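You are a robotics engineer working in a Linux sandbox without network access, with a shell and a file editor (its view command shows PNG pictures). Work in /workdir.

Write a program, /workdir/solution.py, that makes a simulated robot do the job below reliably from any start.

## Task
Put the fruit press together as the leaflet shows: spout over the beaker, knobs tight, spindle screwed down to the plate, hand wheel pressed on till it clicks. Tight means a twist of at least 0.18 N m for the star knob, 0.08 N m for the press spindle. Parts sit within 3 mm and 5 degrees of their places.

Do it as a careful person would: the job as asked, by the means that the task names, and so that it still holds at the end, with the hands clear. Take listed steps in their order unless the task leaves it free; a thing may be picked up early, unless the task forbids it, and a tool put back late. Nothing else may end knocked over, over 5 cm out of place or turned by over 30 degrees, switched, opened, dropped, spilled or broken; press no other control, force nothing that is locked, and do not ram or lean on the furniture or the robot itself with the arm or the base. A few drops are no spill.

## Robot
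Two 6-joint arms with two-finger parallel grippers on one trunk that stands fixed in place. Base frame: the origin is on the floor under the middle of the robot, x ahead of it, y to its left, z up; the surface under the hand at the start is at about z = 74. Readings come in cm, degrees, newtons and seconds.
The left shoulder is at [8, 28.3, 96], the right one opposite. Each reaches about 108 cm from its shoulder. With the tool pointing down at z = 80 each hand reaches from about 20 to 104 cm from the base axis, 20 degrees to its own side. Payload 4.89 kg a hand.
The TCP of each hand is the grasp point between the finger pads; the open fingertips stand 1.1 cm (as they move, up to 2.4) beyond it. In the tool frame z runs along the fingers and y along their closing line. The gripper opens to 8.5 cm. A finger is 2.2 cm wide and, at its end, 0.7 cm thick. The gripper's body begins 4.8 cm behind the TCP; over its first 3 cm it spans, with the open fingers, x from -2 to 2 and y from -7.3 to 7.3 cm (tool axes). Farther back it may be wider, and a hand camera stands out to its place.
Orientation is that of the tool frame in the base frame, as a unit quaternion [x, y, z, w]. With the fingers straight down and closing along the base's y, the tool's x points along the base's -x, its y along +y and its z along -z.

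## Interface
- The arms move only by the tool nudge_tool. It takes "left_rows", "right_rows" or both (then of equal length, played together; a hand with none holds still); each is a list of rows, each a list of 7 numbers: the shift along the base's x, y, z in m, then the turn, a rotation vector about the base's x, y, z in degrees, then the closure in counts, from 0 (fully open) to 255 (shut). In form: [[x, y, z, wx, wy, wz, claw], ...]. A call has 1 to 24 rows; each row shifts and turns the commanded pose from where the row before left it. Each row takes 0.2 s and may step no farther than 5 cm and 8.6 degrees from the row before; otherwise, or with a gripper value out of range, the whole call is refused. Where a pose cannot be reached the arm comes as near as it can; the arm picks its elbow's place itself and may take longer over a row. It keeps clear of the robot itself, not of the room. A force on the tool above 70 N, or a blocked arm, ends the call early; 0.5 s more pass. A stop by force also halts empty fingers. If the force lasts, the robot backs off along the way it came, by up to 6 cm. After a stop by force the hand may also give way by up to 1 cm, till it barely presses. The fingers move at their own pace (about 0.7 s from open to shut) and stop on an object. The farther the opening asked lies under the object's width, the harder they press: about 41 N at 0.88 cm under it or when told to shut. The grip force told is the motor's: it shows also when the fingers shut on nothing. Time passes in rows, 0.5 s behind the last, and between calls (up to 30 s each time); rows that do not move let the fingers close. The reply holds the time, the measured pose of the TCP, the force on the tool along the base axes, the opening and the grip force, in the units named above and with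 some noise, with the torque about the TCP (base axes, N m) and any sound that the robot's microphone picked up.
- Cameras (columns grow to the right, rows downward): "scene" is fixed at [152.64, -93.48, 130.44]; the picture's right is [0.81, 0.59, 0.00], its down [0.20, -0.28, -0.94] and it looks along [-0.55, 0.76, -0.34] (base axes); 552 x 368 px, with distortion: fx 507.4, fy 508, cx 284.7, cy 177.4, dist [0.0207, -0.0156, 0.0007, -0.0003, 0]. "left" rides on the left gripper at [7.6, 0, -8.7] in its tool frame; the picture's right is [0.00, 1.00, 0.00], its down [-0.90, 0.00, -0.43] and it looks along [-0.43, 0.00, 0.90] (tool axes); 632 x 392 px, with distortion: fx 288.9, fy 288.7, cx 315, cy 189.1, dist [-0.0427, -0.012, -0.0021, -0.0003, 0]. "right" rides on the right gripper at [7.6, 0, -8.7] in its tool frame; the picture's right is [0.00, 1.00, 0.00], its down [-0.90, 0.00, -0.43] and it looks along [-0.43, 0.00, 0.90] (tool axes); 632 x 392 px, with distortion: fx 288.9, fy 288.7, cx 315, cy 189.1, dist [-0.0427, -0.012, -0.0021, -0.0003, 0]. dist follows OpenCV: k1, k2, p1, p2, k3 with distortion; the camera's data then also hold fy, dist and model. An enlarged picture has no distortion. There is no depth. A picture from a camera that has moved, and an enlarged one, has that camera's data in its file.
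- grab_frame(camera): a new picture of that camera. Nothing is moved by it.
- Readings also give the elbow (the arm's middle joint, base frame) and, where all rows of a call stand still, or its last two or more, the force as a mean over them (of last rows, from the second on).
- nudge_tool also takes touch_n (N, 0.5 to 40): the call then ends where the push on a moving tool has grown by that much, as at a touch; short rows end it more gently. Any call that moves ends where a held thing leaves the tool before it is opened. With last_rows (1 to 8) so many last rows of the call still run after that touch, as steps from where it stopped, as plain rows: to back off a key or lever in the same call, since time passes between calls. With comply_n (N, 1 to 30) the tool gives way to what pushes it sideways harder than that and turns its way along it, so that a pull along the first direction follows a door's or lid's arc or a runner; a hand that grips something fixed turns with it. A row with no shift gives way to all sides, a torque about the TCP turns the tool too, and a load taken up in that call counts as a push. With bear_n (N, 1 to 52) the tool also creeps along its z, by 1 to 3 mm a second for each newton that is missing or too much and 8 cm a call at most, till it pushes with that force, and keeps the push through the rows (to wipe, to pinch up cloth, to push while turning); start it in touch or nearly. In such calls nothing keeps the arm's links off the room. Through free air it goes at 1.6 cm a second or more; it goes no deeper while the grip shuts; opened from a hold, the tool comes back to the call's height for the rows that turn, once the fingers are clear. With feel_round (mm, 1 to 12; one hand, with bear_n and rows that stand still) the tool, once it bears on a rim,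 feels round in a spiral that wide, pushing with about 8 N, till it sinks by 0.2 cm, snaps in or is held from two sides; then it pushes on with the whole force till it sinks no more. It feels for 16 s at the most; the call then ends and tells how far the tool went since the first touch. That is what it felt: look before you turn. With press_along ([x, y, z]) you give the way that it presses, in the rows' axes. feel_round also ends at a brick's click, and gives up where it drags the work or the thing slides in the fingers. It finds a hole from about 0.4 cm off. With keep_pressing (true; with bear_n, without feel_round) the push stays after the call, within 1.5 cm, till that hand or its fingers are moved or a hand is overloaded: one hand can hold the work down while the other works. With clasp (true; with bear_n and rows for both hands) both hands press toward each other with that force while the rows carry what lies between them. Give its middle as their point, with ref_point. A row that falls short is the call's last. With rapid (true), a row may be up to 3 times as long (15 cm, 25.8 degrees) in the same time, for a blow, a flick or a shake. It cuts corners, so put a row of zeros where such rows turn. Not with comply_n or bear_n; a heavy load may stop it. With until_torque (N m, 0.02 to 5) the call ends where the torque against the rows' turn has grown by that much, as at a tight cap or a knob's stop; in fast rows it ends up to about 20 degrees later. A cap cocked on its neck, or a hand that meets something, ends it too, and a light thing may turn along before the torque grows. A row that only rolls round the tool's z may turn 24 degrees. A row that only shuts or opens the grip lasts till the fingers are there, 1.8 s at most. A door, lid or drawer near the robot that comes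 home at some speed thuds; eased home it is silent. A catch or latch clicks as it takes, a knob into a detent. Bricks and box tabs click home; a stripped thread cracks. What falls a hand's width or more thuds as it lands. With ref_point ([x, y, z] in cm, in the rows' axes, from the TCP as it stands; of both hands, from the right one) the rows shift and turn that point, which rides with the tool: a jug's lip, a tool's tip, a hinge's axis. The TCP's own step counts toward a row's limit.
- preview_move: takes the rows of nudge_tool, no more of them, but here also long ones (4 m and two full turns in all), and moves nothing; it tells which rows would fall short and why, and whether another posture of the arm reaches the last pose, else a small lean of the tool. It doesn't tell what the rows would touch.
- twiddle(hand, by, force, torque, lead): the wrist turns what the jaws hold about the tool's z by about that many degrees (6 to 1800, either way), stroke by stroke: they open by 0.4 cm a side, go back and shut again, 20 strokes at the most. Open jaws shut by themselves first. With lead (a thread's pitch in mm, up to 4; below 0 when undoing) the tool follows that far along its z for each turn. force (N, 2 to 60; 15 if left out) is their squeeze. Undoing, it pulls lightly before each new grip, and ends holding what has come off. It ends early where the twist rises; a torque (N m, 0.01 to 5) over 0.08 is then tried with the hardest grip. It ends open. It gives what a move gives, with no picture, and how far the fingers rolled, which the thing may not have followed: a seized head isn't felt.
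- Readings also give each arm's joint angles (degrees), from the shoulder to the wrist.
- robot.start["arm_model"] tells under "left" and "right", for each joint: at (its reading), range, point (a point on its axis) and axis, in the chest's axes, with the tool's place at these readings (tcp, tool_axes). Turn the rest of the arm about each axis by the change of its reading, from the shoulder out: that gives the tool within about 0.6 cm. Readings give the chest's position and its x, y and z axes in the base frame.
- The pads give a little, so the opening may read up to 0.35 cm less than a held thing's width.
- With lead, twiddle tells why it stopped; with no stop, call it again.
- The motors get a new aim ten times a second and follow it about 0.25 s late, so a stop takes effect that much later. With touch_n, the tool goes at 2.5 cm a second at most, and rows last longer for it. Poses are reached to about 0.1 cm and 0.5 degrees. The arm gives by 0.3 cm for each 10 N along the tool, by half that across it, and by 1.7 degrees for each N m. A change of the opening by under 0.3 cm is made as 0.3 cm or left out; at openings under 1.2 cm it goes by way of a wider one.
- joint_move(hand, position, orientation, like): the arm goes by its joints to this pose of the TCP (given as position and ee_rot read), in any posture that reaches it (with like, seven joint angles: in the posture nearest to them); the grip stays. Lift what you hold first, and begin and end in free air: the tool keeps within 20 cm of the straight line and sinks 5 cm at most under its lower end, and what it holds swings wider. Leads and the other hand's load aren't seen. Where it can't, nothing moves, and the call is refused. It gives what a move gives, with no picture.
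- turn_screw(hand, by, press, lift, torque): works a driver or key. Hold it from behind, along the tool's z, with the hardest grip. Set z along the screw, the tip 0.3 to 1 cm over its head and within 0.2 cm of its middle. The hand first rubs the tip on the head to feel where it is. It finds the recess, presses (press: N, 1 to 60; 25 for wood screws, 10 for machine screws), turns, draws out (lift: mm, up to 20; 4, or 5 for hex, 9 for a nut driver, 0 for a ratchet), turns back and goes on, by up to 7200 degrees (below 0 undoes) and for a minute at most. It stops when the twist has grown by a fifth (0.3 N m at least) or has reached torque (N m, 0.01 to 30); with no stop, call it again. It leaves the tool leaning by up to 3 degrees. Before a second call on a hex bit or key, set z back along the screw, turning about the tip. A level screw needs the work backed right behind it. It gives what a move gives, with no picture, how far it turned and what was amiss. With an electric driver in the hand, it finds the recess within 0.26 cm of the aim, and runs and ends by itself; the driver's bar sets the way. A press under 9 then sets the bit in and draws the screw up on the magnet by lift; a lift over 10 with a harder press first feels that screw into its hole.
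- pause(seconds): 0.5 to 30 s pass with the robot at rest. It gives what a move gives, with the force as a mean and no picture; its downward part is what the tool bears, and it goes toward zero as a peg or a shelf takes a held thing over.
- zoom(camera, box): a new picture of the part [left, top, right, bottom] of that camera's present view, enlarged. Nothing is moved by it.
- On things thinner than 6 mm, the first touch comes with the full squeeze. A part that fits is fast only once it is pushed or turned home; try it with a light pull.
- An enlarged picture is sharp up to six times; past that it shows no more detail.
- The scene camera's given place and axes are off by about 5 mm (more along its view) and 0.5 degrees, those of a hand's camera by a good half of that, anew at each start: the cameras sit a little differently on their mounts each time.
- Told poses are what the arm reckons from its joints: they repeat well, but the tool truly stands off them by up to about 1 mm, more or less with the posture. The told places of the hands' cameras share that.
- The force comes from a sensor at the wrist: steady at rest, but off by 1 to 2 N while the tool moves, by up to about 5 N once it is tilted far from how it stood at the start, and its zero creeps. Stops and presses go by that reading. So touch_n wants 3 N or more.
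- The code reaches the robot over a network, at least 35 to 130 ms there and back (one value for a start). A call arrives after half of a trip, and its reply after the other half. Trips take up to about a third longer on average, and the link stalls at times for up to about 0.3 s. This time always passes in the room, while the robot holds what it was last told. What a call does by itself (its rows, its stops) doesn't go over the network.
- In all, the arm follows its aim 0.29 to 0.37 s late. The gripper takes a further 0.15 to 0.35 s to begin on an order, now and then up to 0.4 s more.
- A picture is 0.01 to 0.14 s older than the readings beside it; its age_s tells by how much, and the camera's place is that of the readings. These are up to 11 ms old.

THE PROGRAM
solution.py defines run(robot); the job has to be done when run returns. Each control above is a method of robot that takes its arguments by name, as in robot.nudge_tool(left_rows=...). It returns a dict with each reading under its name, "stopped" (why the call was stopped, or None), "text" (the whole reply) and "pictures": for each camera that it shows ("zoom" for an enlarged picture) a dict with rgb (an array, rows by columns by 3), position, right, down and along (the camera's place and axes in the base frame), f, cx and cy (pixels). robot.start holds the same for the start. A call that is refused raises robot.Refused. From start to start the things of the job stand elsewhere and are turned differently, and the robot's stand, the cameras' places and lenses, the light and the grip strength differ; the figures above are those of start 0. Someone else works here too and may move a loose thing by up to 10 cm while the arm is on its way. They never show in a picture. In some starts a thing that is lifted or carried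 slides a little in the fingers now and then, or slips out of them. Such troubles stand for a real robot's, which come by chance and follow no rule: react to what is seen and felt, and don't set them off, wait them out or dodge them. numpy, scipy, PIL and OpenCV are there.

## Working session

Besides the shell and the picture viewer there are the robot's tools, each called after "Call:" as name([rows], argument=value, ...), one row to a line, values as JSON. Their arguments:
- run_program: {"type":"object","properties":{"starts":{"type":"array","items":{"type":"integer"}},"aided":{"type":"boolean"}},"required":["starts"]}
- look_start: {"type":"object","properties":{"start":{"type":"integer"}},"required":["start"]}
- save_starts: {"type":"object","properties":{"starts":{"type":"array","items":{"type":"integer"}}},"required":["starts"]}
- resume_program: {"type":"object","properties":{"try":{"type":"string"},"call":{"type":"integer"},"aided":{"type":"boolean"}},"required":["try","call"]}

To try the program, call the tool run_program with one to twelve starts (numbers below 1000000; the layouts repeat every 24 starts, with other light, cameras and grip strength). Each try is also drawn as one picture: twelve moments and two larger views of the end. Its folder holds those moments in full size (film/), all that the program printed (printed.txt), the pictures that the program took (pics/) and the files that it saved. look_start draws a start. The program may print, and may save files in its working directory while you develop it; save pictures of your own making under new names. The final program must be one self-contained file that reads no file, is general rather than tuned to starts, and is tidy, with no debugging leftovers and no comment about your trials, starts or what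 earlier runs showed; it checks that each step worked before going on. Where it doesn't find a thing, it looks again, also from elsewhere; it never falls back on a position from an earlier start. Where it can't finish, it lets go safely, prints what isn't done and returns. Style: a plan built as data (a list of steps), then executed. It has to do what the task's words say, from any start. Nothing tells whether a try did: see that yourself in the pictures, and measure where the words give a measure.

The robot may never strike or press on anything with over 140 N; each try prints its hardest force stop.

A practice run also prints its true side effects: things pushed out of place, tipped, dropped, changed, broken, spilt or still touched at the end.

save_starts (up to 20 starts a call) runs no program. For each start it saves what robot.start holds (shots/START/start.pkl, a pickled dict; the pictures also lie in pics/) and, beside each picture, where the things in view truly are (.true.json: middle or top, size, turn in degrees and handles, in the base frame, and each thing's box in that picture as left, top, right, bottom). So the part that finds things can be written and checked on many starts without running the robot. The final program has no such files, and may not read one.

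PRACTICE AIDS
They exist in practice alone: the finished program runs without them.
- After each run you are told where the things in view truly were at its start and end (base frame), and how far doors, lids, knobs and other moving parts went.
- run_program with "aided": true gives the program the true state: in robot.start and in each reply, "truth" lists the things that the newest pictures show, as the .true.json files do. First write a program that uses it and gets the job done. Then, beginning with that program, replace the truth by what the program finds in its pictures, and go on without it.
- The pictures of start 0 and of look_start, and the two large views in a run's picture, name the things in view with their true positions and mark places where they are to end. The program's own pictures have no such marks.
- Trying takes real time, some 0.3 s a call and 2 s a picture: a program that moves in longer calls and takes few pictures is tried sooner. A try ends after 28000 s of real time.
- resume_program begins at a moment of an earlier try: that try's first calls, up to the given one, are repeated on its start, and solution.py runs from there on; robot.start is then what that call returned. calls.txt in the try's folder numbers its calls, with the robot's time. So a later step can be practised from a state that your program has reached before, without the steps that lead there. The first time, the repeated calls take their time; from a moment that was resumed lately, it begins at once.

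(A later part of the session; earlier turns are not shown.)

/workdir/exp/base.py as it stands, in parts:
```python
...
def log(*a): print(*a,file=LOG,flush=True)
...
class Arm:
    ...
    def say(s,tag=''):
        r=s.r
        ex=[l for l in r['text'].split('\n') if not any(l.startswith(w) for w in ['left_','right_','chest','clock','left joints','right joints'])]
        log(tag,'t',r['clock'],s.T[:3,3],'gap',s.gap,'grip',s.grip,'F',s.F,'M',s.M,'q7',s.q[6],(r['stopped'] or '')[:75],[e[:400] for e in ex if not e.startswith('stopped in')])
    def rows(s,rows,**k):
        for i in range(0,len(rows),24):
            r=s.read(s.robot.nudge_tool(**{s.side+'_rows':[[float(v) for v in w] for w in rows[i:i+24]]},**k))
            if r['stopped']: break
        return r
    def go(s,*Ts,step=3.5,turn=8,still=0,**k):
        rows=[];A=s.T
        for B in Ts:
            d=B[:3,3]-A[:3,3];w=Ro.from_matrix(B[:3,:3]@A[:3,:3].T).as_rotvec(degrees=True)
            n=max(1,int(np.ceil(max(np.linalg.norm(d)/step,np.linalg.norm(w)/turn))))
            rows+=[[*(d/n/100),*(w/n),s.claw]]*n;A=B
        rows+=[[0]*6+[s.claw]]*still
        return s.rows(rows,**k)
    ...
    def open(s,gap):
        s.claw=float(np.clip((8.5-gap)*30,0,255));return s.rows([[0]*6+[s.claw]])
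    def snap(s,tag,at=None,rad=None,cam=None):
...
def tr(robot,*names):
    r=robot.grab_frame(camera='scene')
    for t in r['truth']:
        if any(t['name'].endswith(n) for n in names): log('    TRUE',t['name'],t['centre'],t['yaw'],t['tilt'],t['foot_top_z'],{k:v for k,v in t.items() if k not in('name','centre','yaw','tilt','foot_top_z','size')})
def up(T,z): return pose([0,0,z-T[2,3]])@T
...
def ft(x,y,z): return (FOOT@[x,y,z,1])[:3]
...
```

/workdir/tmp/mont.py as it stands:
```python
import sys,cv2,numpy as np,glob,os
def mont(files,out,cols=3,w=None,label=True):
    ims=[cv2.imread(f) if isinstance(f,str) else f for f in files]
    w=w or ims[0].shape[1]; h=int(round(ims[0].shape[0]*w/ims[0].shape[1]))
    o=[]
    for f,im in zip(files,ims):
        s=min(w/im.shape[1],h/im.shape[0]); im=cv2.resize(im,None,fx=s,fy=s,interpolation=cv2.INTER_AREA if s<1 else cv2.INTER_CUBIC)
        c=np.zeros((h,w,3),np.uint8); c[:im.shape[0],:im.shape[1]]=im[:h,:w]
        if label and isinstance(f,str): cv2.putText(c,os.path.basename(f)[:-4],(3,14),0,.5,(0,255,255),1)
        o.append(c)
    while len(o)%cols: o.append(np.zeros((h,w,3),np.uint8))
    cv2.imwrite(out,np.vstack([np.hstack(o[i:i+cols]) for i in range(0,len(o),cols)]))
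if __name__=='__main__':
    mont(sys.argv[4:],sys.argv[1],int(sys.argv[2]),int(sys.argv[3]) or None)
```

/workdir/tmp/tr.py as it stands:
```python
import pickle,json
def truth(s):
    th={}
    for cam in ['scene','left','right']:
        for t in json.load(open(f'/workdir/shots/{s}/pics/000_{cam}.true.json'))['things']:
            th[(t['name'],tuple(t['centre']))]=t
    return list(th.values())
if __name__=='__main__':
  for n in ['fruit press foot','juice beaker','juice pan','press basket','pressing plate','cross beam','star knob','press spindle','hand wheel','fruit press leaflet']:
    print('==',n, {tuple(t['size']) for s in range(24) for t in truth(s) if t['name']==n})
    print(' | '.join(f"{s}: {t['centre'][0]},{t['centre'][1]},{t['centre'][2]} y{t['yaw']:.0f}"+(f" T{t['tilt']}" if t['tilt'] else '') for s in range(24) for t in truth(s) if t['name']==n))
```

```bash
cd /workdir; sed -n '/^def run/,$p' solution.py; tail -22 runs/011_start9/log.txt | cut -c1-330
```

```text
def run(robot):
    R=Arm(robot,'right')
    roll(R,165-R.q[6],-.06,until_torque=.2);R.say('first')
    for i in range(5):
        roll(R,-330,0,4.3);R.say('back')
        roll(R,330,-.115,3.3,until_torque=.2);R.say('fw');tr(robot,'knob','foot')
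    roll(R,-200,0,4.3)
    r=R.read(robot.twiddle(hand='right',by=720,lead=1.25,torque=0.3));R.say('tw');tr(robot,'knob','foot')
    roll(R,-R.q[6]+1,0,4.3);R.open(0);R.say('shut')
    for i in range(4):
        R.rows([[0,0,0,0,0,-.5,255]]+[[0]*6+[255]]*2);R.say('half');tr(robot,'knob','foot')
    R.open(4.6)
    R.go(up(R.T,100));R.snap('set_knob',ft(8.5,0,16),3)
    pick(R,[57.87,-26.02,74.8+5.6],8,3,'spindle',103)
    put(R,ft(0,0,15.0+5.6),8,3,'spindle',103,rel=False)
    roll(R,165-R.q[6],-.1,until_torque=.1);R.say('first');tr(robot,'spindle','foot')
    for i in range(3):
        roll(R,-330,0,3.8);R.say('back');tr(robot,'spindle')
        roll(R,330,-.25,2.8,until_torque=.1);R.say('fw');tr(robot,'spindle','foot')
    roll(R,-200,0,3.8)
    for i in range(3):
        r=R.read(robot.twiddle(hand='right',by=720,lead=3,torque=0.14));R.say('tw');tr(robot,'spindle','foot','plate')
        if r['stopped']: break
    R.open(4.6);R.go(up(R.T,103));roll(R,-R.q[6]+1);R.snap('set_spindle',ft(0,0,19),4)
    pick(R,[66.36,-31.83,74.8+1.25],8,2.6,'wheel',104)
    put(R,ft(0,0,21+1.25),8,2.6,'wheel',104,rel=False)
    for i in range(8):
        R.by([0,0,-1.5],step=.1,touch_n=8);R.say('push');tr(robot,'wheel')
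        if R.F[2]>45: break
    R.open(4);R.go(up(R.T,104));tr(robot,'wheel','spindle','foot');R.snap('set_wheel',ft(0,0,21),5)
  dz 0.29912287450430597
    TRUE fruit press foot [59.1, -0.8, 82.2] -82.0 0 [74.0, 90.4] {}
    TRUE hand wheel [62.5, -0.2, 96.7] -89.0 0 [95.2, 98.1] {}
push t 397.0 [62.31 -0.34 98.77] gap 2.56 grip 41.5 F [-1.1 -3.2 -1.7] M [ 0.09  0.17 -0.01] q7 17.3 stopped in row 6 (right hand): the force on the tool changed by as much as  []
    TRUE hand wheel [62.4, -0.3, 96.5] -89.0 0 [95.0, 97.9] {}
push t 400.1 [62.3  -0.4  98.13] gap 2.56 grip 42.0 F [-1.6 -2.9  1.5] M [-0.03  0.09  0.02] q7 17.4 stopped in row 12 (right hand): the force on the tool changed by as much as []
    TRUE hand wheel [62.4, -0.3, 95.9] -89.0 0 [94.4, 97.3] {}
push t 401.9 [62.28 -0.41 98.12] gap 2.56 grip 42.3 F [-0.4 -1.5  1.8] M [0.09 0.01 0.02] q7 17.3 stopped in row 6 (right hand): the force on the tool changed by as much as  []
    TRUE hand wheel [62.4, -0.3, 95.8] -90.0 0 [94.4, 97.3] {}
push t 403.7 [62.3  -0.4  98.13] gap 2.56 grip 41.6 F [-2.3 -3.3  1.6] M [-0.02  0.05  0.02] q7 17.4 stopped in row 5 (right hand): the force on the tool changed by as much as  []
    TRUE hand wheel [62.4, -0.3, 95.9] -90.0 0 [94.4, 97.3] {}
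push t 405.6 [62.29 -0.41 98.12] gap 2.56 grip 42.2 F [-0.1 -1.4  1.8] M [0.04 0.08 0.02] q7 17.3 stopped in row 6 (right hand): the force on the tool changed by as much as  []
    TRUE hand wheel [62.4, -0.3, 95.8] -90.0 0 [94.4, 97.3] {}
push t 407.4 [62.29 -0.41 98.12] gap 2.56 grip 42.6 F [-0.5 -1.6  1.7] M [0.06 0.01 0.02] q7 17.3 stopped in row 6 (right hand): the force on the tool changed by as much as  []
    TRUE hand wheel [62.4, -0.3, 95.8] -90.0 0 [94.4, 97.3] {}
push t 409.2 [62.29 -0.41 98.12] gap 2.56 grip 41.5 F [-0.3 -1.3  1.8] M [0.01 0.07 0.03] q7 17.3 stopped in row 5 (right hand): the force on the tool changed by as much as  []
    TRUE hand wheel [62.4, -0.3, 95.8] -90.0 0 [94.4, 97.3] {}
push t 411.0 [62.29 -0.41 98.12] gap 2.56 grip 41.9 F [-0.4 -1.4  1.7] M [0.04 0.03 0.02] q7 17.3 stopped in row 5 (right hand): the force on the tool changed by as much as  []
    TRUE hand wheel [62.4, -0.3, 95.8] -90.0 0 [94.4, 97.3] {}
    TRUE fruit press foot [59.1, -0.8, 82.2] -82.0 0 [74.0, 90.4] {}
    TRUE press spindle [62.3, -0.3, 91.3] 122.0 0 [87.3, 95.4] {}
    TRUE hand wheel [62.4, -0.3, 95.8] -89.0 0 [94.4, 97.2] {}
```

```bash
cd /workdir; python3 tmp/tr.py; python3 - <<'E'
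import sys; sys.path.insert(0,'tmp')
from tr import truth
for t in truth(9): print(t)
E
```

```text
== fruit press foot {(21.0, 20.6, 16.4)}
0: 75.3,1.4,82.2 y-86 | 1: 78.0,-4.0,82.2 y90 | 2: 73.0,1.0,82.2 y90 | 3: 83.0,-4.0,82.2 y90 | 4: 73.0,1.0,82.2 y90 | 5: 73.8,5.1,82.2 y87 | 6: 83.6,-4.3,82.2 y87 | 7: 73.0,1.0,82.2 y90 | 8: 78.4,0.2,82.2 y95 | 9: 59.2,-0.8,82.2 y-82 | 10: 88.3,-4.8,82.2 y87 | 11: 64.9,3.4,82.2 y171 | 12: 78.0,1.0,82.2 y90 | 13: 73.5,0.5,82.2 y92 | 14: 71.0,0.4,82.2 y-1 | 15: 83.0,-4.0,82.2 y90 | 16: 76.4,1.4,82.2 y87 | 17: 83.5,7.0,82.2 y178 | 18: 82.9,-3.4,82.2 y88 | 19: 67.0,4.0,82.2 y-90 | 20: 83.0,1.0,82.2 y90 | 21: 74.7,0.2,82.2 y-88 | 22: 83.5,1.0,82.2 y96 | 23: 73.0,1.0,82.2 y90
== juice beaker {(5.0, 5.0, 3.4)}
0: 92.7,38.8,76.1 y-41 T12 | 1: 91.5,23.5,76.5 y-77 | 2: 89.0,37.3,76.4 y-66 T20 | 3: 106.9,23.9,75.7 y35 | 4: 85.9,35.7,76.5 y-95 | 5: 84.5,39.8,76.5 y126 | 6: 97.3,33.4,76.2 y175 T14 | 7: 90.9,27.9,75.7 y-84 | 8: 102.2,26.6,75.7 y-165 | 9: 33.6,-26.4,75.7 y2 | 10: 102.2,30.8,76.5 y50 | 11: 44.6,-20.2,75.7 y98 | 12: 83.6,34.9,76.5 y-141 | 13: 100.4,28.2,75.7 y70 | 14: 89.4,23.8,76.3 y-137 T17 | 15: 94.0,24.4,76.5 y83 | 16: 103.9,27.2,75.7 y92 | 17: 104.8,32.9,75.7 y-84 | 18: 105.7,21.4,75.7 y108 | 19: 50.9,-28.2,76.2 y150 T14 | 20: 107.0,28.9,75.7 y21 | 21: 101.9,28.3,75.7 y85 | 22: 98.3,29.3,76.5 y179 | 23: 85.1,37.8,76.3 y-59 T18
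== juice pan {(13.2, 16.4, 2.7)}
0: 70.3,-28.2,76.1 y-6 | 1: 67.9,-28.8,76.1 y2 | 2: 66.0,-20.3,76.1 y84 | 3: 74.7,-30.9,76.1 y-73 | 4: 67.1,-19.9,76.1 y84 | 5: 68.8,-18.1,76.1 y-178 | 6: 76.6,-25.5,76.1 y90 | 7: 64.4,-25.9,76.1 y-173 | 8: 71.6,-20.5,76.1 y90 | 9: 68.5,22.9,76.1 y113 | 10: 80.8,-32.8,76.2 y142 T10 | 11: 73.4,25.5,76.1 y-90 | 12: 71.6,-20.5,76.1 y90 | 13: 66.8,-19.7,76.1 y-91 | 14: 65.7,-20.0,76.1 y-89 | 15: 76.8,-25.1,76.1 y-179 | 16: 76.0,-18.6,76.1 y88 | 17: 75.7,-15.0,76.1 y87 | 18: 76.1,-31.4,76.1 y138 | 19: 72.9,27.7,76.1 y154 | 20: 74.9,-20.6,76.1 y-170 | 21: 69.5,-23.8,76.1 y-160 | 22: 78.9,-22.5,76.1 y-4 | 23: 64.2,-25.3,76.1 y94
== press basket {(10.8, 10.8, 7.0)}
0: 90.6,-24.9,78.3 y-40 | 1: 91.6,-24.4,78.3 y86 | 2: 82.8,-26.1,78.3 y56 | 3: 95.4,-31.7,78.3 y102 | 4: 82.7,-27.1,78.3 y-176 | 5: 84.5,-19.6,78.3 y31 | 6: 93.4,-29.4,78.3 y-92 | 7: 86.3,-18.1,78.3 y-159 | 8: 92.5,-25.9,78.3 y143 | 9: 50.5,24.4,78.3 y-94 | 10: 101.7,-28.9,78.3 y-167 | 11: 54.0,31.1,78.3 y77 | 12: 90.9,-18.6,78.3 y-62 | 13: 81.9,-20.9,78.3 y89 | 14: 84.2,-20.0,78.3 y-140 | 15: 93.1,-24.9,78.3 y104 | 16: 93.8,-24.3,78.3 y-129 | 17: 91.3,-24.3,78.2 y-3 T8 | 18: 95.7,-29.7,78.3 y161 | 19: 53.6,25.0,78.3 y-44 | 20: 91.7,-30.3,78.1 y56 T6 | 21: 87.6,-29.2,78.2 y127 T8 | 22: 97.1,-22.8,78.3 y58 | 23: 86.3,-26.3,78.3 y-68
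== pressing plate {(9.1, 9.1, 3.2)}
0: 73.5,20.5,76.4 y90 | 1: 72.5,13.0,76.4 y-88 | 2: 68.5,20.5,76.4 y90 | 3: 78.5,15.5,76.4 y90 | 4: 68.5,20.5,76.4 y90 | 5: 67.4,24.3,76.4 y-87 | 6: 78.5,15.5,76.4 y90 | 7: 67.4,19.2,76.4 y93 | 8: 72.2,21.5,76.4 y87 | 9: 66.5,-20.5,76.4 y-90 | 10: 83.5,15.5,76.4 y90 | 11: 71.5,-15.5,76.4 y-90 | 12: 73.5,20.5,76.4 y90 | 13: 68.5,20.5,76.4 y90 | 14: 69.2,23.6,76.4 y9 | 15: 77.0,17.5,76.4 y83 | 16: 78.5,20.5,76.4 y90 | 17: 78.5,25.5,76.4 y90 | 18: 77.6,15.6,76.4 y95 | 19: 72.2,-16.4,76.4 y-90 | 20: 82.8,19.4,76.4 y-14 | 21: 73.5,20.5,76.4 y90 | 22: 78.5,20.5,76.4 y90 | 23: 68.4,18.4,76.4 y92
== cross beam {(20.0, 3.0, 1.4)}
0: 65.2,26.0,76.3 y90 | 1: 64.4,21.2,76.3 y91 | 2: 60.2,26.0,76.3 y90 | 3: 70.2,21.0,76.3 y90 | 4: 60.2,26.0,76.3 y90 | 5: 59.9,31.0,76.3 y91 | 6: 70.2,21.0,76.3 y90 | 7: 58.8,24.3,76.3 y93 | 8: 64.2,27.4,76.3 y87 | 9: 74.8,-26.0,76.3 y-90 | 10: 75.2,21.0,76.3 y90 | 11: 79.8,-21.0,76.3 y-90 | 12: 65.2,26.0,76.3 y90 | 13: 60.2,26.0,76.3 y90 | 14: 54.3,27.2,74.7 y92 T180 | 15: 69.5,24.1,76.3 y83 | 16: 70.2,26.0,76.3 y90 | 17: 70.2,31.0,76.3 y90 | 18: 68.9,20.4,76.3 y95 | 19: 81.2,-28.5,76.1 y-88 T7 | 20: 70.2,26.0,76.3 y90 | 21: 65.2,26.0,76.3 y90 | 22: 66.5,33.7,75.3 y78 T10 | 23: 58.1,33.2,76.0 y79 T7
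== star knob {(3.5, 3.5, 2.1)}
0: 87.9,27.8,75.8 y26 | 0: 99.5,29.9,75.0 y-134 | 1: 85.3,14.9,75.8 y-129 | 1: 94.4,29.7,75.0 y168 | 2: 77.5,18.8,75.8 y90 | 2: 87.1,26.2,75.8 y7 | 3: 87.3,11.6,75.8 y130 | 3: 87.5,28.2,75.8 y90 | 4: 79.8,14.0,75.4 y-12 T44 | 4: 91.3,29.3,75.7 y-91 T90 | 5: 79.0,21.3,75.8 y-25 | 5: 94.5,31.9,75.0 y-19 | 6: 88.5,12.4,75.8 y-53 | 6: 87.5,28.2,75.8 y90 | 7: 81.6,18.5,75.8 y-58 | 7: 79.5,32.6,75.8 y3 | 8: 87.1,17.6,75.8 y-63 | 8: 84.0,31.5,75.8 y-44 | 9: 57.3,-16.6,75.8 y32 | 9: 57.5,-33.2,75.8 y-90 | 10: 92.5,13.8,75.8 y90 | 10: 110.0,24.4,75.0 y11 | 11: 56.5,-13.9,75.8 y-39 | 11: 54.1,-30.8,75.8 y-123 | 12: 84.5,15.2,75.8 y-101 | 12: 107.1,28.2,75.0 y164 | 13: 77.5,18.8,75.8 y90 | 13: 84.0,36.4,75.8 y136 | 14: 77.5,18.8,75.8 y90 | 14: 83.7,33.0,75.8 y73 | 15: 89.6,15.7,75.8 y-34 | 15: 108.6,20.7,75.0 y161 | 16: 87.5,18.8,75.8 y90 | 16: 97.1,36.5,75.8 y-52 | 17: 90.1,26.6,75.8 y149 | 17: 92.6,38.5,75.8 y93 | 18: 89.8,16.3,75.8 y107 | 18: 101.1,31.3,75.0 y53 | 19: 61.3,-14.8,75.8 y-179 | 19: 63.5,-31.2,75.8 y146 | 20: 92.8,20.3,75.8 y92 | 20: 98.3,39.8,75.7 y-8 T90 | 21: 82.5,18.8,75.8 y90 | 21: 91.1,29.5,75.8 y109 | 22: 90.8,16.3,75.8 y-172 | 22: 96.2,36.9,75.8 y9 | 23: 83.7,19.8,75.8 y50 | 23: 91.8,26.3,75.0 y27
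== press spindle {(3.0, 3.0, 8.1)}
0: 82.0,26.0,78.9 y90 | 1: 84.4,22.3,76.0 y-72 T81 | 2: 81.8,24.4,76.0 y89 T81 | 3: 87.3,18.1,76.0 y-154 T81 | 4: 79.2,23.6,76.0 y159 T81 | 5: 76.7,31.3,78.9 y91 | 6: 87.0,21.0,78.9 y90 | 7: 75.5,19.2,76.0 y70 T81 | 8: 81.2,20.3,76.0 y-19 T81 | 9: 58.0,-26.0,78.9 y-90 | 10: 92.0,21.0,78.9 y90 | 11: 62.5,-24.2,76.0 y142 T81 | 12: 84.9,20.8,76.0 y-39 T81 | 13: 83.1,19.5,76.0 y45 T81 | 14: 82.4,16.5,76.0 y-176 T81 | 15: 86.1,21.9,78.9 y83 | 16: 93.0,18.5,76.0 y88 T81 | 17: 94.0,33.1,76.0 y-47 T81 | 18: 85.6,21.8,78.9 y95 | 19: 60.3,-21.9,76.0 y45 T81 | 20: 94.0,25.2,76.0 y-72 T81 | 21: 85.0,27.7,76.0 y-124 T81 | 22: 85.5,28.3,76.0 y153 T81 | 23: 77.0,26.0,78.9 y90
== hand wheel {(8.0, 8.0, 2.8)}
0: 76.5,36.1,76.2 y-58 | 1: 72.6,27.2,76.2 y91 | 2: 68.5,31.8,76.2 y90 | 3: 78.5,26.8,76.2 y90 | 4: 68.5,31.8,76.2 y90 | 5: 73.8,41.9,76.2 y120 | 6: 79.6,30.8,76.2 y83 | 7: 69.9,31.1,76.2 y-167 | 8: 73.1,36.0,76.2 y160 | 9: 66.5,-31.8,76.2 y-90 | 10: 89.0,31.9,76.2 y-147 | 11: 68.9,-32.6,76.1 y165 T15 | 12: 73.5,31.8,76.2 y90 | 13: 69.3,36.8,76.2 y-159 | 14: 68.5,38.0,76.0 y30 T13 | 15: 84.2,31.6,76.2 y21 | 16: 78.5,31.8,76.2 y90 | 17: 78.5,36.8,76.2 y90 | 18: 76.7,26.8,76.2 y95 | 19: 72.2,-27.7,76.2 y-90 | 20: 78.5,31.8,76.2 y90 | 21: 73.7,37.4,76.1 y-129 T16 | 22: 78.3,37.6,76.1 y-14 T15 | 23: 68.5,31.8,76.2 y90
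== fruit press leaflet {(42.0, 19.3, 26.5)}
0: 50.5,2.9,87.3 y90 | 1: 48.7,-10.4,87.3 y91 | 2: 43.5,-4.5,87.3 y91 | 3: 53.4,-2.9,87.3 y88 | 4: 43.8,2.8,87.3 y94 | 5: 43.4,14.9,87.3 y95 | 6: 53.4,4.6,87.3 y85 | 7: 44.0,1.0,87.3 y90 | 8: 49.1,-9.5,87.3 y91 | 10: 58.4,1.4,87.3 y85 | 11: 96.3,5.1,87.3 y-94 | 12: 49.3,-6.3,87.3 y89 | 13: 44.4,-3.6,87.3 y93 | 14: 43.0,4.6,87.3 y90 | 15: 54.0,-4.0,87.3 y90 | 16: 53.3,2.5,87.3 y92 | 17: 55.3,19.0,87.3 y88 | 18: 54.1,-7.2,87.3 y90 | 20: 54.0,2.5,87.3 y93 | 21: 48.3,4.3,87.3 y92 | 22: 54.2,-1.6,87.3 y91 | 23: 44.0,1.0,87.3 y90
{'name': 'fruit press foot', 'centre': [59.2, -0.8, 82.2], 'size': [21.0, 20.6, 16.4], 'yaw': -82.0, 'tilt': 0, 'foot_top_z': [74.0, 90.4], 'box': [486, 29, 693, 217]}
{'name': 'juice beaker', 'centre': [33.6, -26.4, 75.7], 'size': [5.0, 5.0, 3.4], 'yaw': 2.0, 'tilt': 0, 'foot_top_z': [74.0, 77.4], 'box': [376, -169, 447, -107]}
{'name': 'juice pan', 'centre': [68.5, 22.9, 76.1], 'size': [13.2, 16.4, 2.7], 'yaw': 113.0, 'tilt': 0, 'foot_top_z': [74.8, 77.5], 'box': [644, 138, 695, 237]}
{'name': 'press basket', 'centre': [50.5, 24.4, 78.3], 'size': [10.8, 10.8, 7.0], 'yaw': -94.0, 'tilt': 0, 'foot_top_z': [74.8, 81.8], 'box': [527, 29, 688, 152]}
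{'name': 'pressing plate', 'centre': [66.5, -20.5, 76.4], 'size': [9.1, 9.1, 3.2], 'yaw': -90.0, 'tilt': 0, 'foot_top_z': [74.8, 78.0], 'box': [388, 142, 456, 206]}
{'name': 'cross beam', 'centre': [74.8, -26.0, 76.3], 'size': [20.0, 3.0, 1.4], 'yaw': -90.0, 'tilt': 0, 'foot_top_z': [75.6, 77.0], 'box': [306, 219, 450, 242]}
{'name': 'star knob', 'centre': [57.3, -16.6, 75.8], 'size': [3.5, 3.5, 2.1], 'yaw': 32.0, 'tilt': 0, 'foot_top_z': [74.8, 76.9], 'box': [452, 92, 485, 124]}
{'name': 'star knob', 'centre': [57.5, -33.2, 75.8], 'size': [3.5, 3.5, 2.1], 'yaw': -90.0, 'tilt': 0, 'foot_top_z': [74.8, 76.9], 'box': [317, 91, 344, 123]}
{'name': 'press spindle', 'centre': [58.0, -26.0, 78.9], 'size': [3.0, 3.0, 8.1], 'yaw': -90.0, 'tilt': 0, 'foot_top_z': [74.8, 82.9], 'box': [386, 104, 418, 137]}
{'name': 'hand wheel', 'centre': [66.5, -31.8, 76.2], 'size': [8.0, 8.0, 2.8], 'yaw': -90.0, 'tilt': 0, 'foot_top_z': [74.8, 77.6], 'box': [308, 147, 368, 201]}
{'name': 'press beam board', 'centre': [62.0, -26.0, 75.6], 'size': [22.0, 31.0, 3.2], 'yaw': -90.0, 'tilt': 0, 'foot_top_z': [74.0, 77.2], 'box': [298, 2, 500, 240]}
{'name': 'press basket board', 'centre': [62.4, 20.6, 74.4], 'size': [15.0, 31.0, 0.8], 'yaw': -91.0, 'tilt': 0, 'foot_top_z': [74.0, 74.8], 'box': [593, 21, 694, 241]}
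{'name': 'kitchen scale tare button', 'centre': [75.6, -69.5, 91.9], 'handles': [[75.6, -69.5, 92.1]], 'moves': 'slides', 'axis': [0.0, 0.0, -1.0], 'now': -0.0, 'shut_open': [0.0, 0.2], 'box': [-13, 301, 3, 317]}
{'name': 'kitchen scale', 'centre': [67.0, -75.0, 90.9], 'size': [17.0, 22.0, 1.8], 'yaw': 90.0, 'tilt': 0, 'foot_top_z': [90.0, 91.8], 'box': [17, 122, 71, 327]}
```

```bash
cd /workdir; cat exp/base.py - > solution.py <<'E'
def run(robot):
    R=Arm(robot,'right')
    for f in (15,30,45):
        r=R.rows([[0]*6+[255]]*8,bear_n=f);R.say('bear %d'%f);tr(robot,'wheel','spindle');log(list(r.keys()))
    R.open(4);R.go(up(R.T,104));tr(robot,'wheel','spindle','foot');R.snap('set_wheel',ft(0,0,21),5)
E
```

```text
(no output)
```

Call:
resume_program(try="011_start9", call=183, aided=true)

```text
start 9: the program ran to its end; ended at 408 s after 10 calls; force stops 0; side effects: none; picture: runs/012_start9/film.png
truly, at the start (base frame, cm): fruit press foot middle [59.2, -0.8, 82.2], turned -82.0 degrees; juice beaker middle [33.6, -26.4, 75.7], turned 2.0 degrees; juice pan middle [68.5, 22.9, 76.1], turned 113.0 degrees; press basket middle [50.5, 24.4, 78.3], turned -94.0 degrees; pressing plate middle [66.5, -20.5, 76.4], turned -90.0 degrees; cross beam middle [74.8, -26.0, 76.3], turned -90.0 degrees; star knob middle [57.3, -16.6, 75.8], turned 32.0 degrees; star knob middle [57.5, -33.2, 75.8], turned -90.0 degrees; press spindle middle [58.0, -26.0, 78.9], turned -90.0 degrees; hand wheel middle [66.5, -31.8, 76.2], turned -90.0 degrees; press beam board middle [62.0, -26.0, 75.6], turned -90.0 degrees; press basket board middle [62.4, 20.6, 74.4], turned -91.0 degrees; kitchen scale tare button middle [75.6, -69.5, 91.9], slid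 to -0.0 (shut 0.0, open 0.2); kitchen scale middle [67.0, -75.0, 90.9], turned 90.0 degrees
truly, at the end (base frame, cm): fruit press foot middle [59.1, -0.8, 82.2], turned -82.0 degrees; juice beaker middle [52.5, -1.6, 76.9], turned 5.0 degrees; juice pan middle [60.9, -0.6, 79.6], turned -81.0 degrees; press basket middle [62.4, -0.3, 82.9], turned -88.0 degrees; pressing plate middle [62.5, -0.2, 85.6], turned -90.0 degrees; cross beam middle [62.4, -0.3, 88.7], turned -82.0 degrees; star knob middle [57.3, -16.6, 75.8], turned 32.0 degrees; star knob middle [63.6, -8.8, 90.4], turned -108.0 degrees; press spindle middle [62.4, -0.3, 91.3], turned 122.0 degrees; hand wheel middle [62.4, -0.3, 95.7], turned -90.0 degrees; press basket board middle [62.4, 20.6, 74.4], turned -91.0 degrees; fruit press leaflet middle [91.8, -1.4, 87.3], turned -93.0 degrees; press beam board middle [62.0, -26.0, 75.6], turned -90.0 degrees
truly, parts that move: kitchen scale tare button slides from 0 (shut) to 2 (open) mm: -0 at the start, -0 to -0 on the way, -0 at the end
```

```bash
cd /workdir; cat runs/012_start9/log.txt | cut -c1-700
```

```text
bear 15 t 399.3 [62.32 -0.38 98.13] gap 2.56 grip 41.6 F [-3.8 -5.2 14.7] M [0.08 0.08 0.01] q7 17.3  []
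    TRUE press spindle [62.3, -0.3, 91.3] 122.0 0 [87.3, 95.4] {}
    TRUE hand wheel [62.4, -0.3, 95.8] -89.0 0 [94.4, 97.2] {}
['stopped', 'text', 'clock', 'left_position', 'left_ee_rot', 'left_wrist_force', 'left_mean force', 'left_ft_torque', 'left_finger_gap', 'left_grip_force', 'left_joint angles', 'left_elbow', 'right_position', 'right_ee_rot', 'right_wrist_force', 'right_mean force', 'right_ft_torque', 'right_finger_gap', 'right_grip_force', 'right_joint angles', 'right_elbow', "right joints allow a turn about the tool's z of", 'chest position', 'chest axes', 'truth', 'pictures']
bear 30 t 401.8 [62.32 -0.38 98.11] gap 2.56 grip 41.3 F [-6.3 -6.6 29. ] M [0.03 0.14 0.01] q7 17.4  []
    TRUE press spindle [62.4, -0.3, 91.3] 122.0 0 [87.3, 95.4] {}
    TRUE hand wheel [62.4, -0.3, 95.8] -90.0 0 [94.4, 97.2] {}
['stopped', 'text', 'clock', 'left_position', 'left_ee_rot', 'left_wrist_force', 'left_mean force', 'left_ft_torque', 'left_finger_gap', 'left_grip_force', 'left_joint angles', 'left_elbow', 'right_position', 'right_ee_rot', 'right_wrist_force', 'right_mean force', 'right_ft_torque', 'right_finger_gap', 'right_grip_force', 'right_joint angles', 'right_elbow', "right joints allow a turn about the tool's z of", 'chest position', 'chest axes', 'truth', 'pictures']
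bear 45 t 404.2 [62.26 -0.42 97.87] gap 2.56 grip 41.4 F [-9.2 -8.  44.9] M [-0.11  0.17  0.05] q7 17.3  ['heard: snap']
    TRUE press spindle [62.4, -0.3, 91.3] 122.0 0 [87.3, 95.4] {}
    TRUE hand wheel [62.4, -0.3, 95.7] -90.0 0 [94.3, 97.1] {}
['stopped', 'text', 'clock', 'left_position', 'left_ee_rot', 'left_wrist_force', 'left_mean force', 'left_ft_torque', 'left_finger_gap', 'left_grip_force', 'left_joint angles', 'left_elbow', 'right_position', 'right_ee_rot', 'right_wrist_force', 'right_mean force', 'right_ft_torque', 'right_finger_gap', 'right_grip_force', 'right_joint angles', 'right_elbow', "right joints allow a turn about the tool's z of", 'chest position', 'chest axes', 'heard', 'truth', 'pictures']
    TRUE fruit press foot [59.1, -0.8, 82.2] -82.0 0 [74.0, 90.4] {}
    TRUE press spindle [62.4, -0.3, 91.3] 122.0 0 [87.3, 95.4] {}
    TRUE hand wheel [62.4, -0.3, 95.7] -90.0 0 [94.3, 97.1] {}
```

```bash
cd /workdir; python3 - <<'E'
import sys,collections; sys.path.insert(0,'tmp')
from tr import truth
c=collections.defaultdict(list)
for s in range(24):
    for t in truth(s): c[t['name']].append((s,t['centre'],t.get('yaw')))
for k,v in c.items():
    print(k,len(v))
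    if 'board' in k or not any(w in k for w in ['press','juice','knob','wheel','beam','button']): print('   ',' | '.join(f"{s}:{p[0]},{p[1]},{p[2]} y{y}" for s,p,y in v))
E
python3 tmp/mont.py tmp/m.png 3 600 shots/{0,4,10,14}/pics/000_{scene,left,right}.png
```

```text
fruit press foot 24
juice beaker 24
juice pan 24
press basket 24
pressing plate 24
cross beam 24
star knob 48
press spindle 24
hand wheel 24
fruit press leaflet 22
kitchen scale tare button 18
press beam board 21
    0:78.0,26.0,75.6 y90.0 | 1:77.2,21.5,75.6 y91.0 | 2:73.0,26.0,75.6 y90.0 | 4:73.0,26.0,75.6 y90.0 | 5:72.7,31.2,75.6 y91.0 | 6:83.0,21.0,75.6 y90.0 | 7:71.6,24.9,75.6 y93.0 | 8:77.0,26.7,75.6 y87.0 | 9:62.0,-26.0,75.6 y-90.0 | 11:67.0,-21.0,75.6 y-90.0 | 12:78.0,26.0,75.6 y90.0 | 13:73.0,26.0,75.6 y90.0 | 14:73.0,26.0,75.6 y90.0 | 15:82.1,22.4,75.6 y83.0 | 16:83.0,26.0,75.6 y90.0 | 17:83.0,31.0,75.6 y90.0 | 19:67.7,-21.8,75.6 y-90.0 | 20:83.0,26.0,75.6 y90.0 | 21:78.0,26.0,75.6 y90.0 | 22:83.0,26.0,75.6 y90.0 | 23:73.0,26.0,75.6 y90.0
press basket board 23
    0:78.0,-20.5,74.4 y90.0 | 1:78.0,-25.5,74.4 y90.0 | 2:72.4,-20.9,74.4 y84.0 | 3:83.0,-25.5,74.4 y90.0 | 4:73.4,-20.6,74.4 y84.0 | 5:73.0,-15.5,74.4 y90.0 | 6:83.0,-25.5,74.4 y90.0 | 7:73.0,-20.5,74.4 y90.0 | 8:78.0,-20.5,74.4 y90.0 | 9:62.4,20.6,74.4 y-91.0 | 10:88.0,-25.5,74.4 y90.0 | 11:67.0,25.5,74.4 y-90.0 | 12:78.0,-20.5,74.4 y90.0 | 13:72.5,-20.7,74.4 y89.0 | 14:72.6,-19.5,74.4 y92.0 | 15:82.4,-25.2,74.4 y91.0 | 16:82.3,-21.0,74.4 y87.0 | 18:83.0,-25.5,74.4 y90.0 | 19:67.0,25.5,74.4 y-90.0 | 20:83.0,-20.5,74.4 y90.0 | 21:77.3,-21.0,74.4 y91.0 | 22:83.0,-20.5,74.4 y90.0 | 23:72.6,-19.0,74.4 y89.0
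tub of oat flakes 12
    0:44.0,73.0,96.0 y-90.0 | 1:44.0,68.0,96.0 y-90.0 | 4:39.0,73.0,96.0 y-90.0 | 5:39.0,78.0,96.0 y-90.0 | 6:49.0,68.0,96.0 y-90.0 | 10:54.0,68.0,96.0 y-90.0 | 16:49.0,73.0,96.0 y-90.0 | 17:49.0,78.0,96.0 y-90.0 | 20:49.0,73.0,96.0 y-90.0 | 21:44.0,73.0,96.0 y-90.0 | 22:49.0,73.0,96.0 y-90.0 | 23:39.0,73.0,96.0 y-90.0
green tea towel 2
    0:41.9,57.9,65.0 yNone | 17:46.9,62.9,65.0 yNone
kitchen scale 11
    1:73.0,70.0,90.9 y-90.0 | 2:68.0,75.0,90.9 y-90.0 | 5:68.0,80.0,90.9 y-90.0 | 9:67.0,-75.0,90.9 y90.0 | 11:72.0,-70.0,90.9 y90.0 | 13:68.0,75.0,90.9 y-90.0 | 16:78.0,75.0,90.9 y-90.0 | 17:78.0,80.0,90.9 y-90.0 | 20:78.0,75.0,90.9 y-90.0 | 21:73.0,75.0,90.9 y-90.0 | 23:68.0,75.0,90.9 y-90.0
```

View /workdir/tmp/m.png

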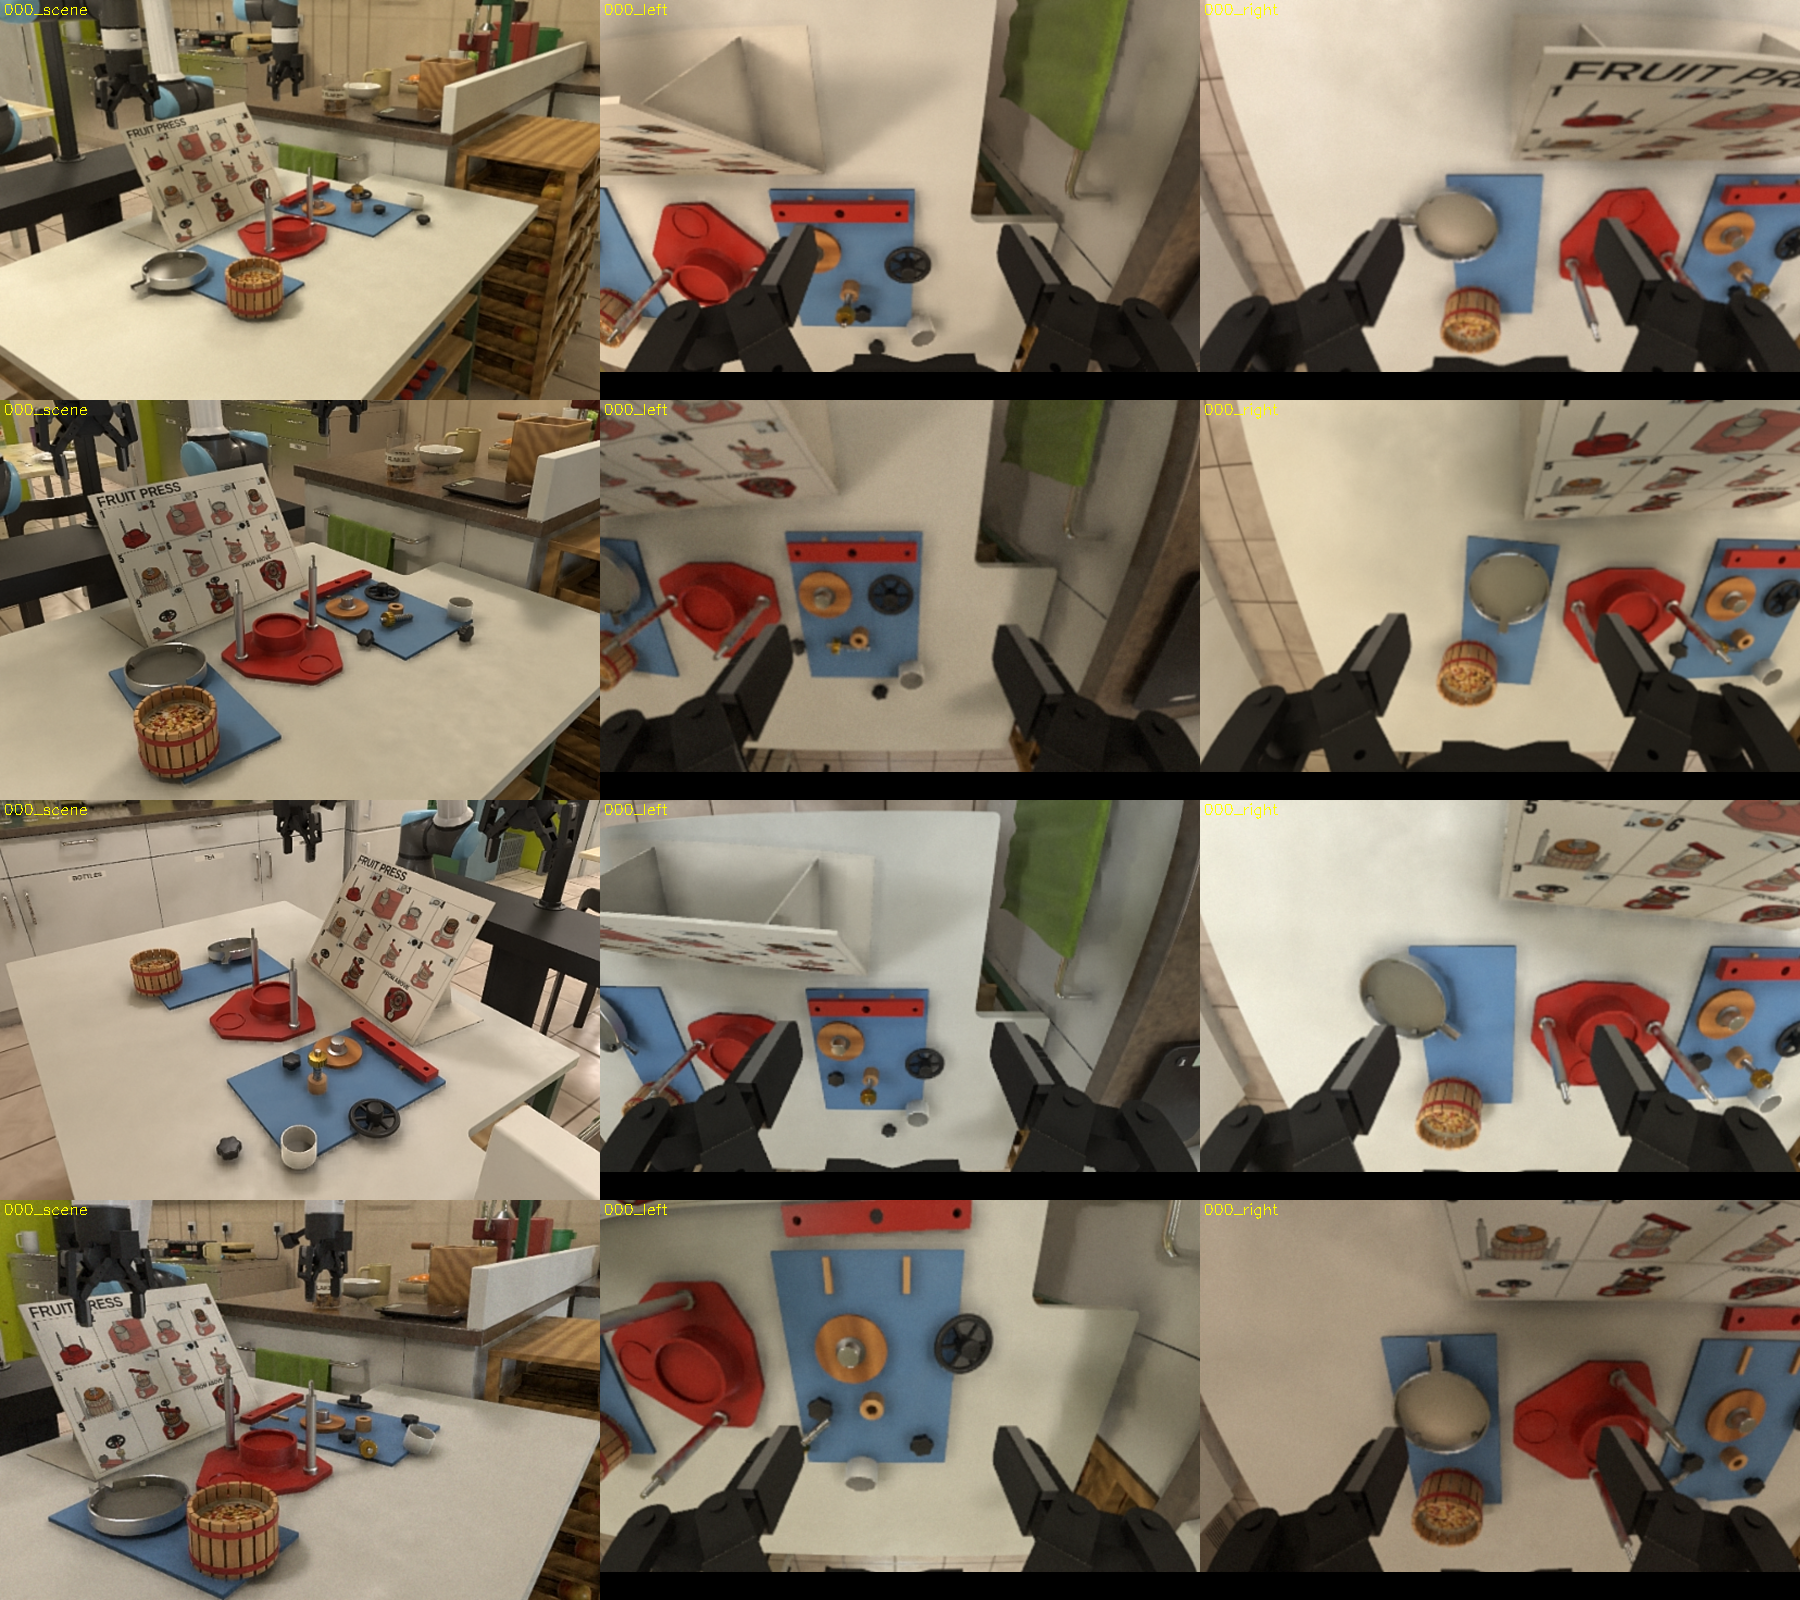

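```bash
cd /workdir; python3 - <<'E'
import pickle,numpy as np
for s in range(24):
    d=pickle.load(open(f'shots/{s}/start.pkl','rb'))
    print(s,d['chest position'],d['left_position'],d['left_ee_rot'],d['right_position'],d['left_finger_gap'],np.round(d['pictures']['scene']['position']),round(d['pictures']['left']['f']),round(d['pictures']['right']['f']), d['pictures']['scene']['rgb'].shape, d['pictures']['left']['rgb'].shape)
print(d.keys()); print({k:v for k,v in d['pictures']['left'].items() if k!='rgb'}); print(d['arm_model']['right'])
z=pickle.load(open('runs/011_start9/shots.pkl','rb'))
print({k:v for k,v in z[1]['pic'].items() if k!='rgb'}, z[1]['pic']['rgb'].shape)
E
```

```text
0 [-0.0, 0.0, 96.0] [51.46, 35.08, 101.5] [0.001, 1.0, 0.0, -0.001] [52.35, -19.9, 103.99] 8.53 [153. -93. 130.] 289 289 (368, 552, 3) (392, 632, 3)
1 [0.01, -0.01, 96.0] [61.12, 30.41, 105.07] [0.0, 1.0, 0.0, 0.0] [53.61, -16.43, 99.7] 8.52 [ 120. -117.  110.] 289 289 (368, 552, 3) (392, 632, 3)
2 [-0.0, 0.01, 95.99] [72.6, 31.9, 99.28] [0.0, 1.0, 0.0, 0.0] [62.53, -15.7, 103.28] 8.51 [118.  78. 107.] 289 289 (368, 552, 3) (392, 632, 3)
3 [0.02, -0.0, 96.01] [52.39, 19.99, 109.03] [0.0, 1.0, 0.0, 0.0] [64.02, -23.32, 104.31] 8.53 [129. -71. 128.] 289 289 (368, 552, 3) (392, 632, 3)
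4 [-0.01, -0.01, 96.01] [52.77, 32.81, 108.91] [0.0, 1.0, 0.0, 0.0] [51.93, -21.08, 107.82] 8.51 [137. -53. 126.] 289 289 (368, 552, 3) (392, 632, 3)
5 [-0.01, -0.0, 96.01] [60.34, 42.72, 102.52] [0.0, 1.0, 0.0, 0.0] [53.61, -16.29, 107.52] 8.53 [130. -55. 114.] 289 289 (368, 552, 3) (392, 632, 3)
6 [0.02, 0.03, 95.99] [59.19, 27.83, 108.51] [0.001, 1.0, 0.0, 0.001] [51.11, -23.03, 105.85] 8.53 [ 132. -105.  124.] 289 289 (368, 552, 3) (392, 632, 3)
7 [0.01, -0.0, 95.99] [66.95, 26.8, 107.56] [0.0, 1.0, 0.0, 0.0] [59.74, -21.48, 102.25] 8.51 [128.  73. 114.] 289 289 (368, 552, 3) (392, 632, 3)
8 [0.01, -0.02, 96.0] [59.82, 28.94, 105.81] [0.0, 1.0, 0.0, 0.0] [54.2, -14.36, 109.23] 8.52 [139. -60. 117.] 289 289 (368, 552, 3) (392, 632, 3)
9 [-0.01, -0.0, 95.99] [53.86, 15.33, 105.3] [0.0, 1.0, 0.0, 0.0] [58.99, -35.11, 102.32] 8.52 [ 14. -71. 125.] 289 289 (368, 552, 3) (392, 632, 3)
10 [-0.01, -0.0, 95.99] [57.58, 26.7, 109.0] [0.0, 1.0, -0.001, 0.001] [67.81, -20.54, 102.25] 8.51 [127.  70. 128.] 289 289 (368, 552, 3) (392, 632, 3)
11 [0.01, -0.0, 96.0] [59.64, 19.02, 102.33] [0.0, 1.0, 0.0, 0.001] [65.05, -38.89, 108.19] 8.51 [-11. -95. 126.] 289 289 (368, 552, 3) (392, 632, 3)
12 [-0.0, 0.01, 96.0] [52.94, 28.53, 101.45] [0.0, 1.0, 0.0, 0.0] [62.47, -27.55, 105.05] 8.53 [129.  68. 126.] 289 289 (368, 552, 3) (392, 632, 3)
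13 [0.01, 0.0, 96.01] [65.18, 32.64, 103.56] [0.001, 1.0, 0.0, 0.0] [67.47, -26.59, 100.04] 8.51 [125. -59. 121.] 289 289 (368, 552, 3) (392, 632, 3)
14 [-0.01, 0.01, 96.0] [65.15, 29.74, 99.86] [0.0, 1.0, 0.0, 0.0] [54.73, -12.05, 100.01] 8.53 [124. -63. 113.] 289 289 (368, 552, 3) (392, 632, 3)
15 [-0.0, -0.01, 96.0] [51.87, 21.28, 105.2] [0.0, 1.0, 0.0, 0.0] [66.59, -31.38, 99.12] 8.51 [163. -84. 118.] 289 289 (368, 552, 3) (392, 632, 3)
16 [0.0, -0.01, 96.01] [62.61, 39.05, 108.09] [0.0, 1.0, 0.0, 0.0] [64.8, -25.2, 104.98] 8.52 [104.  88. 122.] 289 289 (368, 552, 3) (392, 632, 3)
17 [-0.01, -0.0, 95.99] [62.9, 47.64, 100.49] [0.002, 1.0, 0.001, 0.001] [54.86, -11.23, 109.69] 8.53 [168. -83. 114.] 289 289 (368, 552, 3) (392, 632, 3)
18 [0.01, 0.0, 95.99] [50.7, 23.77, 107.93] [0.001, 1.0, 0.0, -0.001] [67.5, -26.32, 100.44] 8.53 [116. -86. 108.] 289 289 (368, 552, 3) (392, 632, 3)
19 [-0.02, -0.0, 95.99] [58.83, 19.32, 105.99] [0.0, 1.0, 0.0, 0.0] [62.66, -26.28, 102.89] 8.52 [ 10.  71. 116.] 289 289 (368, 552, 3) (392, 632, 3)
20 [-0.01, -0.03, 95.98] [66.56, 39.98, 106.11] [0.001, 1.0, 0.0, 0.0] [62.46, -24.5, 107.66] 8.51 [145. 112. 122.] 289 289 (368, 552, 3) (392, 632, 3)
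21 [0.01, -0.01, 96.0] [64.5, 36.3, 100.22] [0.001, 1.0, 0.001, -0.001] [67.16, -28.84, 99.07] 8.52 [158. -95. 113.] 289 289 (368, 552, 3) (392, 632, 3)
22 [0.0, -0.0, 96.0] [55.49, 29.94, 101.59] [0.001, 1.0, 0.001, -0.001] [66.23, -27.02, 106.04] 8.52 [144.  72. 119.] 289 289 (368, 552, 3) (392, 632, 3)
23 [0.0, -0.0, 96.0] [62.93, 37.1, 106.34] [0.0, 1.0, 0.0, 0.001] [65.07, -23.57, 103.58] 8.53 [130. -69. 123.] 289 289 (368, 552, 3) (392, 632, 3)
dict_keys(['stopped', 'text', 'clock', 'left_position', 'left_ee_rot', 'left_wrist_force', 'left_ft_torque', 'left_finger_gap', 'left_grip_force', 'left_joint angles', 'left_elbow', 'right_position', 'right_ee_rot', 'right_wrist_force', 'right_ft_torque', 'right_finger_gap', 'right_grip_force', 'right_joint angles', 'right_elbow', 'chest position', 'chest axes', 'pictures', 'arm_model'])
{'position': array([ 55.24,  37.02, 114.96]), 'right': array([ 5.e-04,  1.e+00, -1.e-04]), 'down': array([ 9.022e-01, -4.000e-04,  4.314e-01]), 'along': array([ 4.314e-01, -3.000e-04, -9.022e-01]), 'f': 288.9, 'cx': 315.0, 'cy': 189.1, 'fy': 288.7, 'dist': array([-0.0427, -0.012 , -0.0021, -0.0003,  0.    ]), 'model': 'radial', 'age_s': 0.019}
{'at': [4.83, 16.76, 0.0, 86.36, 103.1, 89.98, 4.86], 'range': [[-170.0, 170.0], [-95.0, 112.0], [0.0, 0.0], [2.0, 164.0], [-66.0, 273.0], [-170.0, 170.0], [-175.0, 175.0]], 'point': [[6.0, -42.0, 0.0], [4.84, -28.25, 0.0], [4.84, -28.25, 0.0], [18.16, -40.27, 40.69], [56.2, -37.05, 31.79], [55.13, -24.4, 31.79], [65.09, -23.55, 21.79]], 'axis': [[0.0, 0.0, 1.0], [-0.0842, 0.9964, 0.0], [0.0, 0.0, 0.0], [-0.0842, 0.9964, 0.0], [0.0842, -0.9964, 0.0], [-0.9964, -0.0842, 0.0003], [-0.0003, 0.0003, -1.0]], 'slides': [False, False, False, False, False, False, False], 'tcp': [65.08, -23.55, 7.59], 'tool_axes':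 [[-1.0, 0.0004, 0.0003], [0.0004, 1.0, 0.0003], [-0.0003, 0.0003, -1.0]]}
{'position': array([ 50.34, -27.05,  97.48]), 'right': array([-1.437e-01,  9.896e-01,  9.000e-04]), 'down': array([0.8947, 0.1295, 0.4276]), 'along': array([ 0.4231,  0.0623, -0.904 ]), 'f': 511.4, 'cx': 316.8, 'cy': 211.5, 'age_s': 0.043} (389, 632, 3)
```

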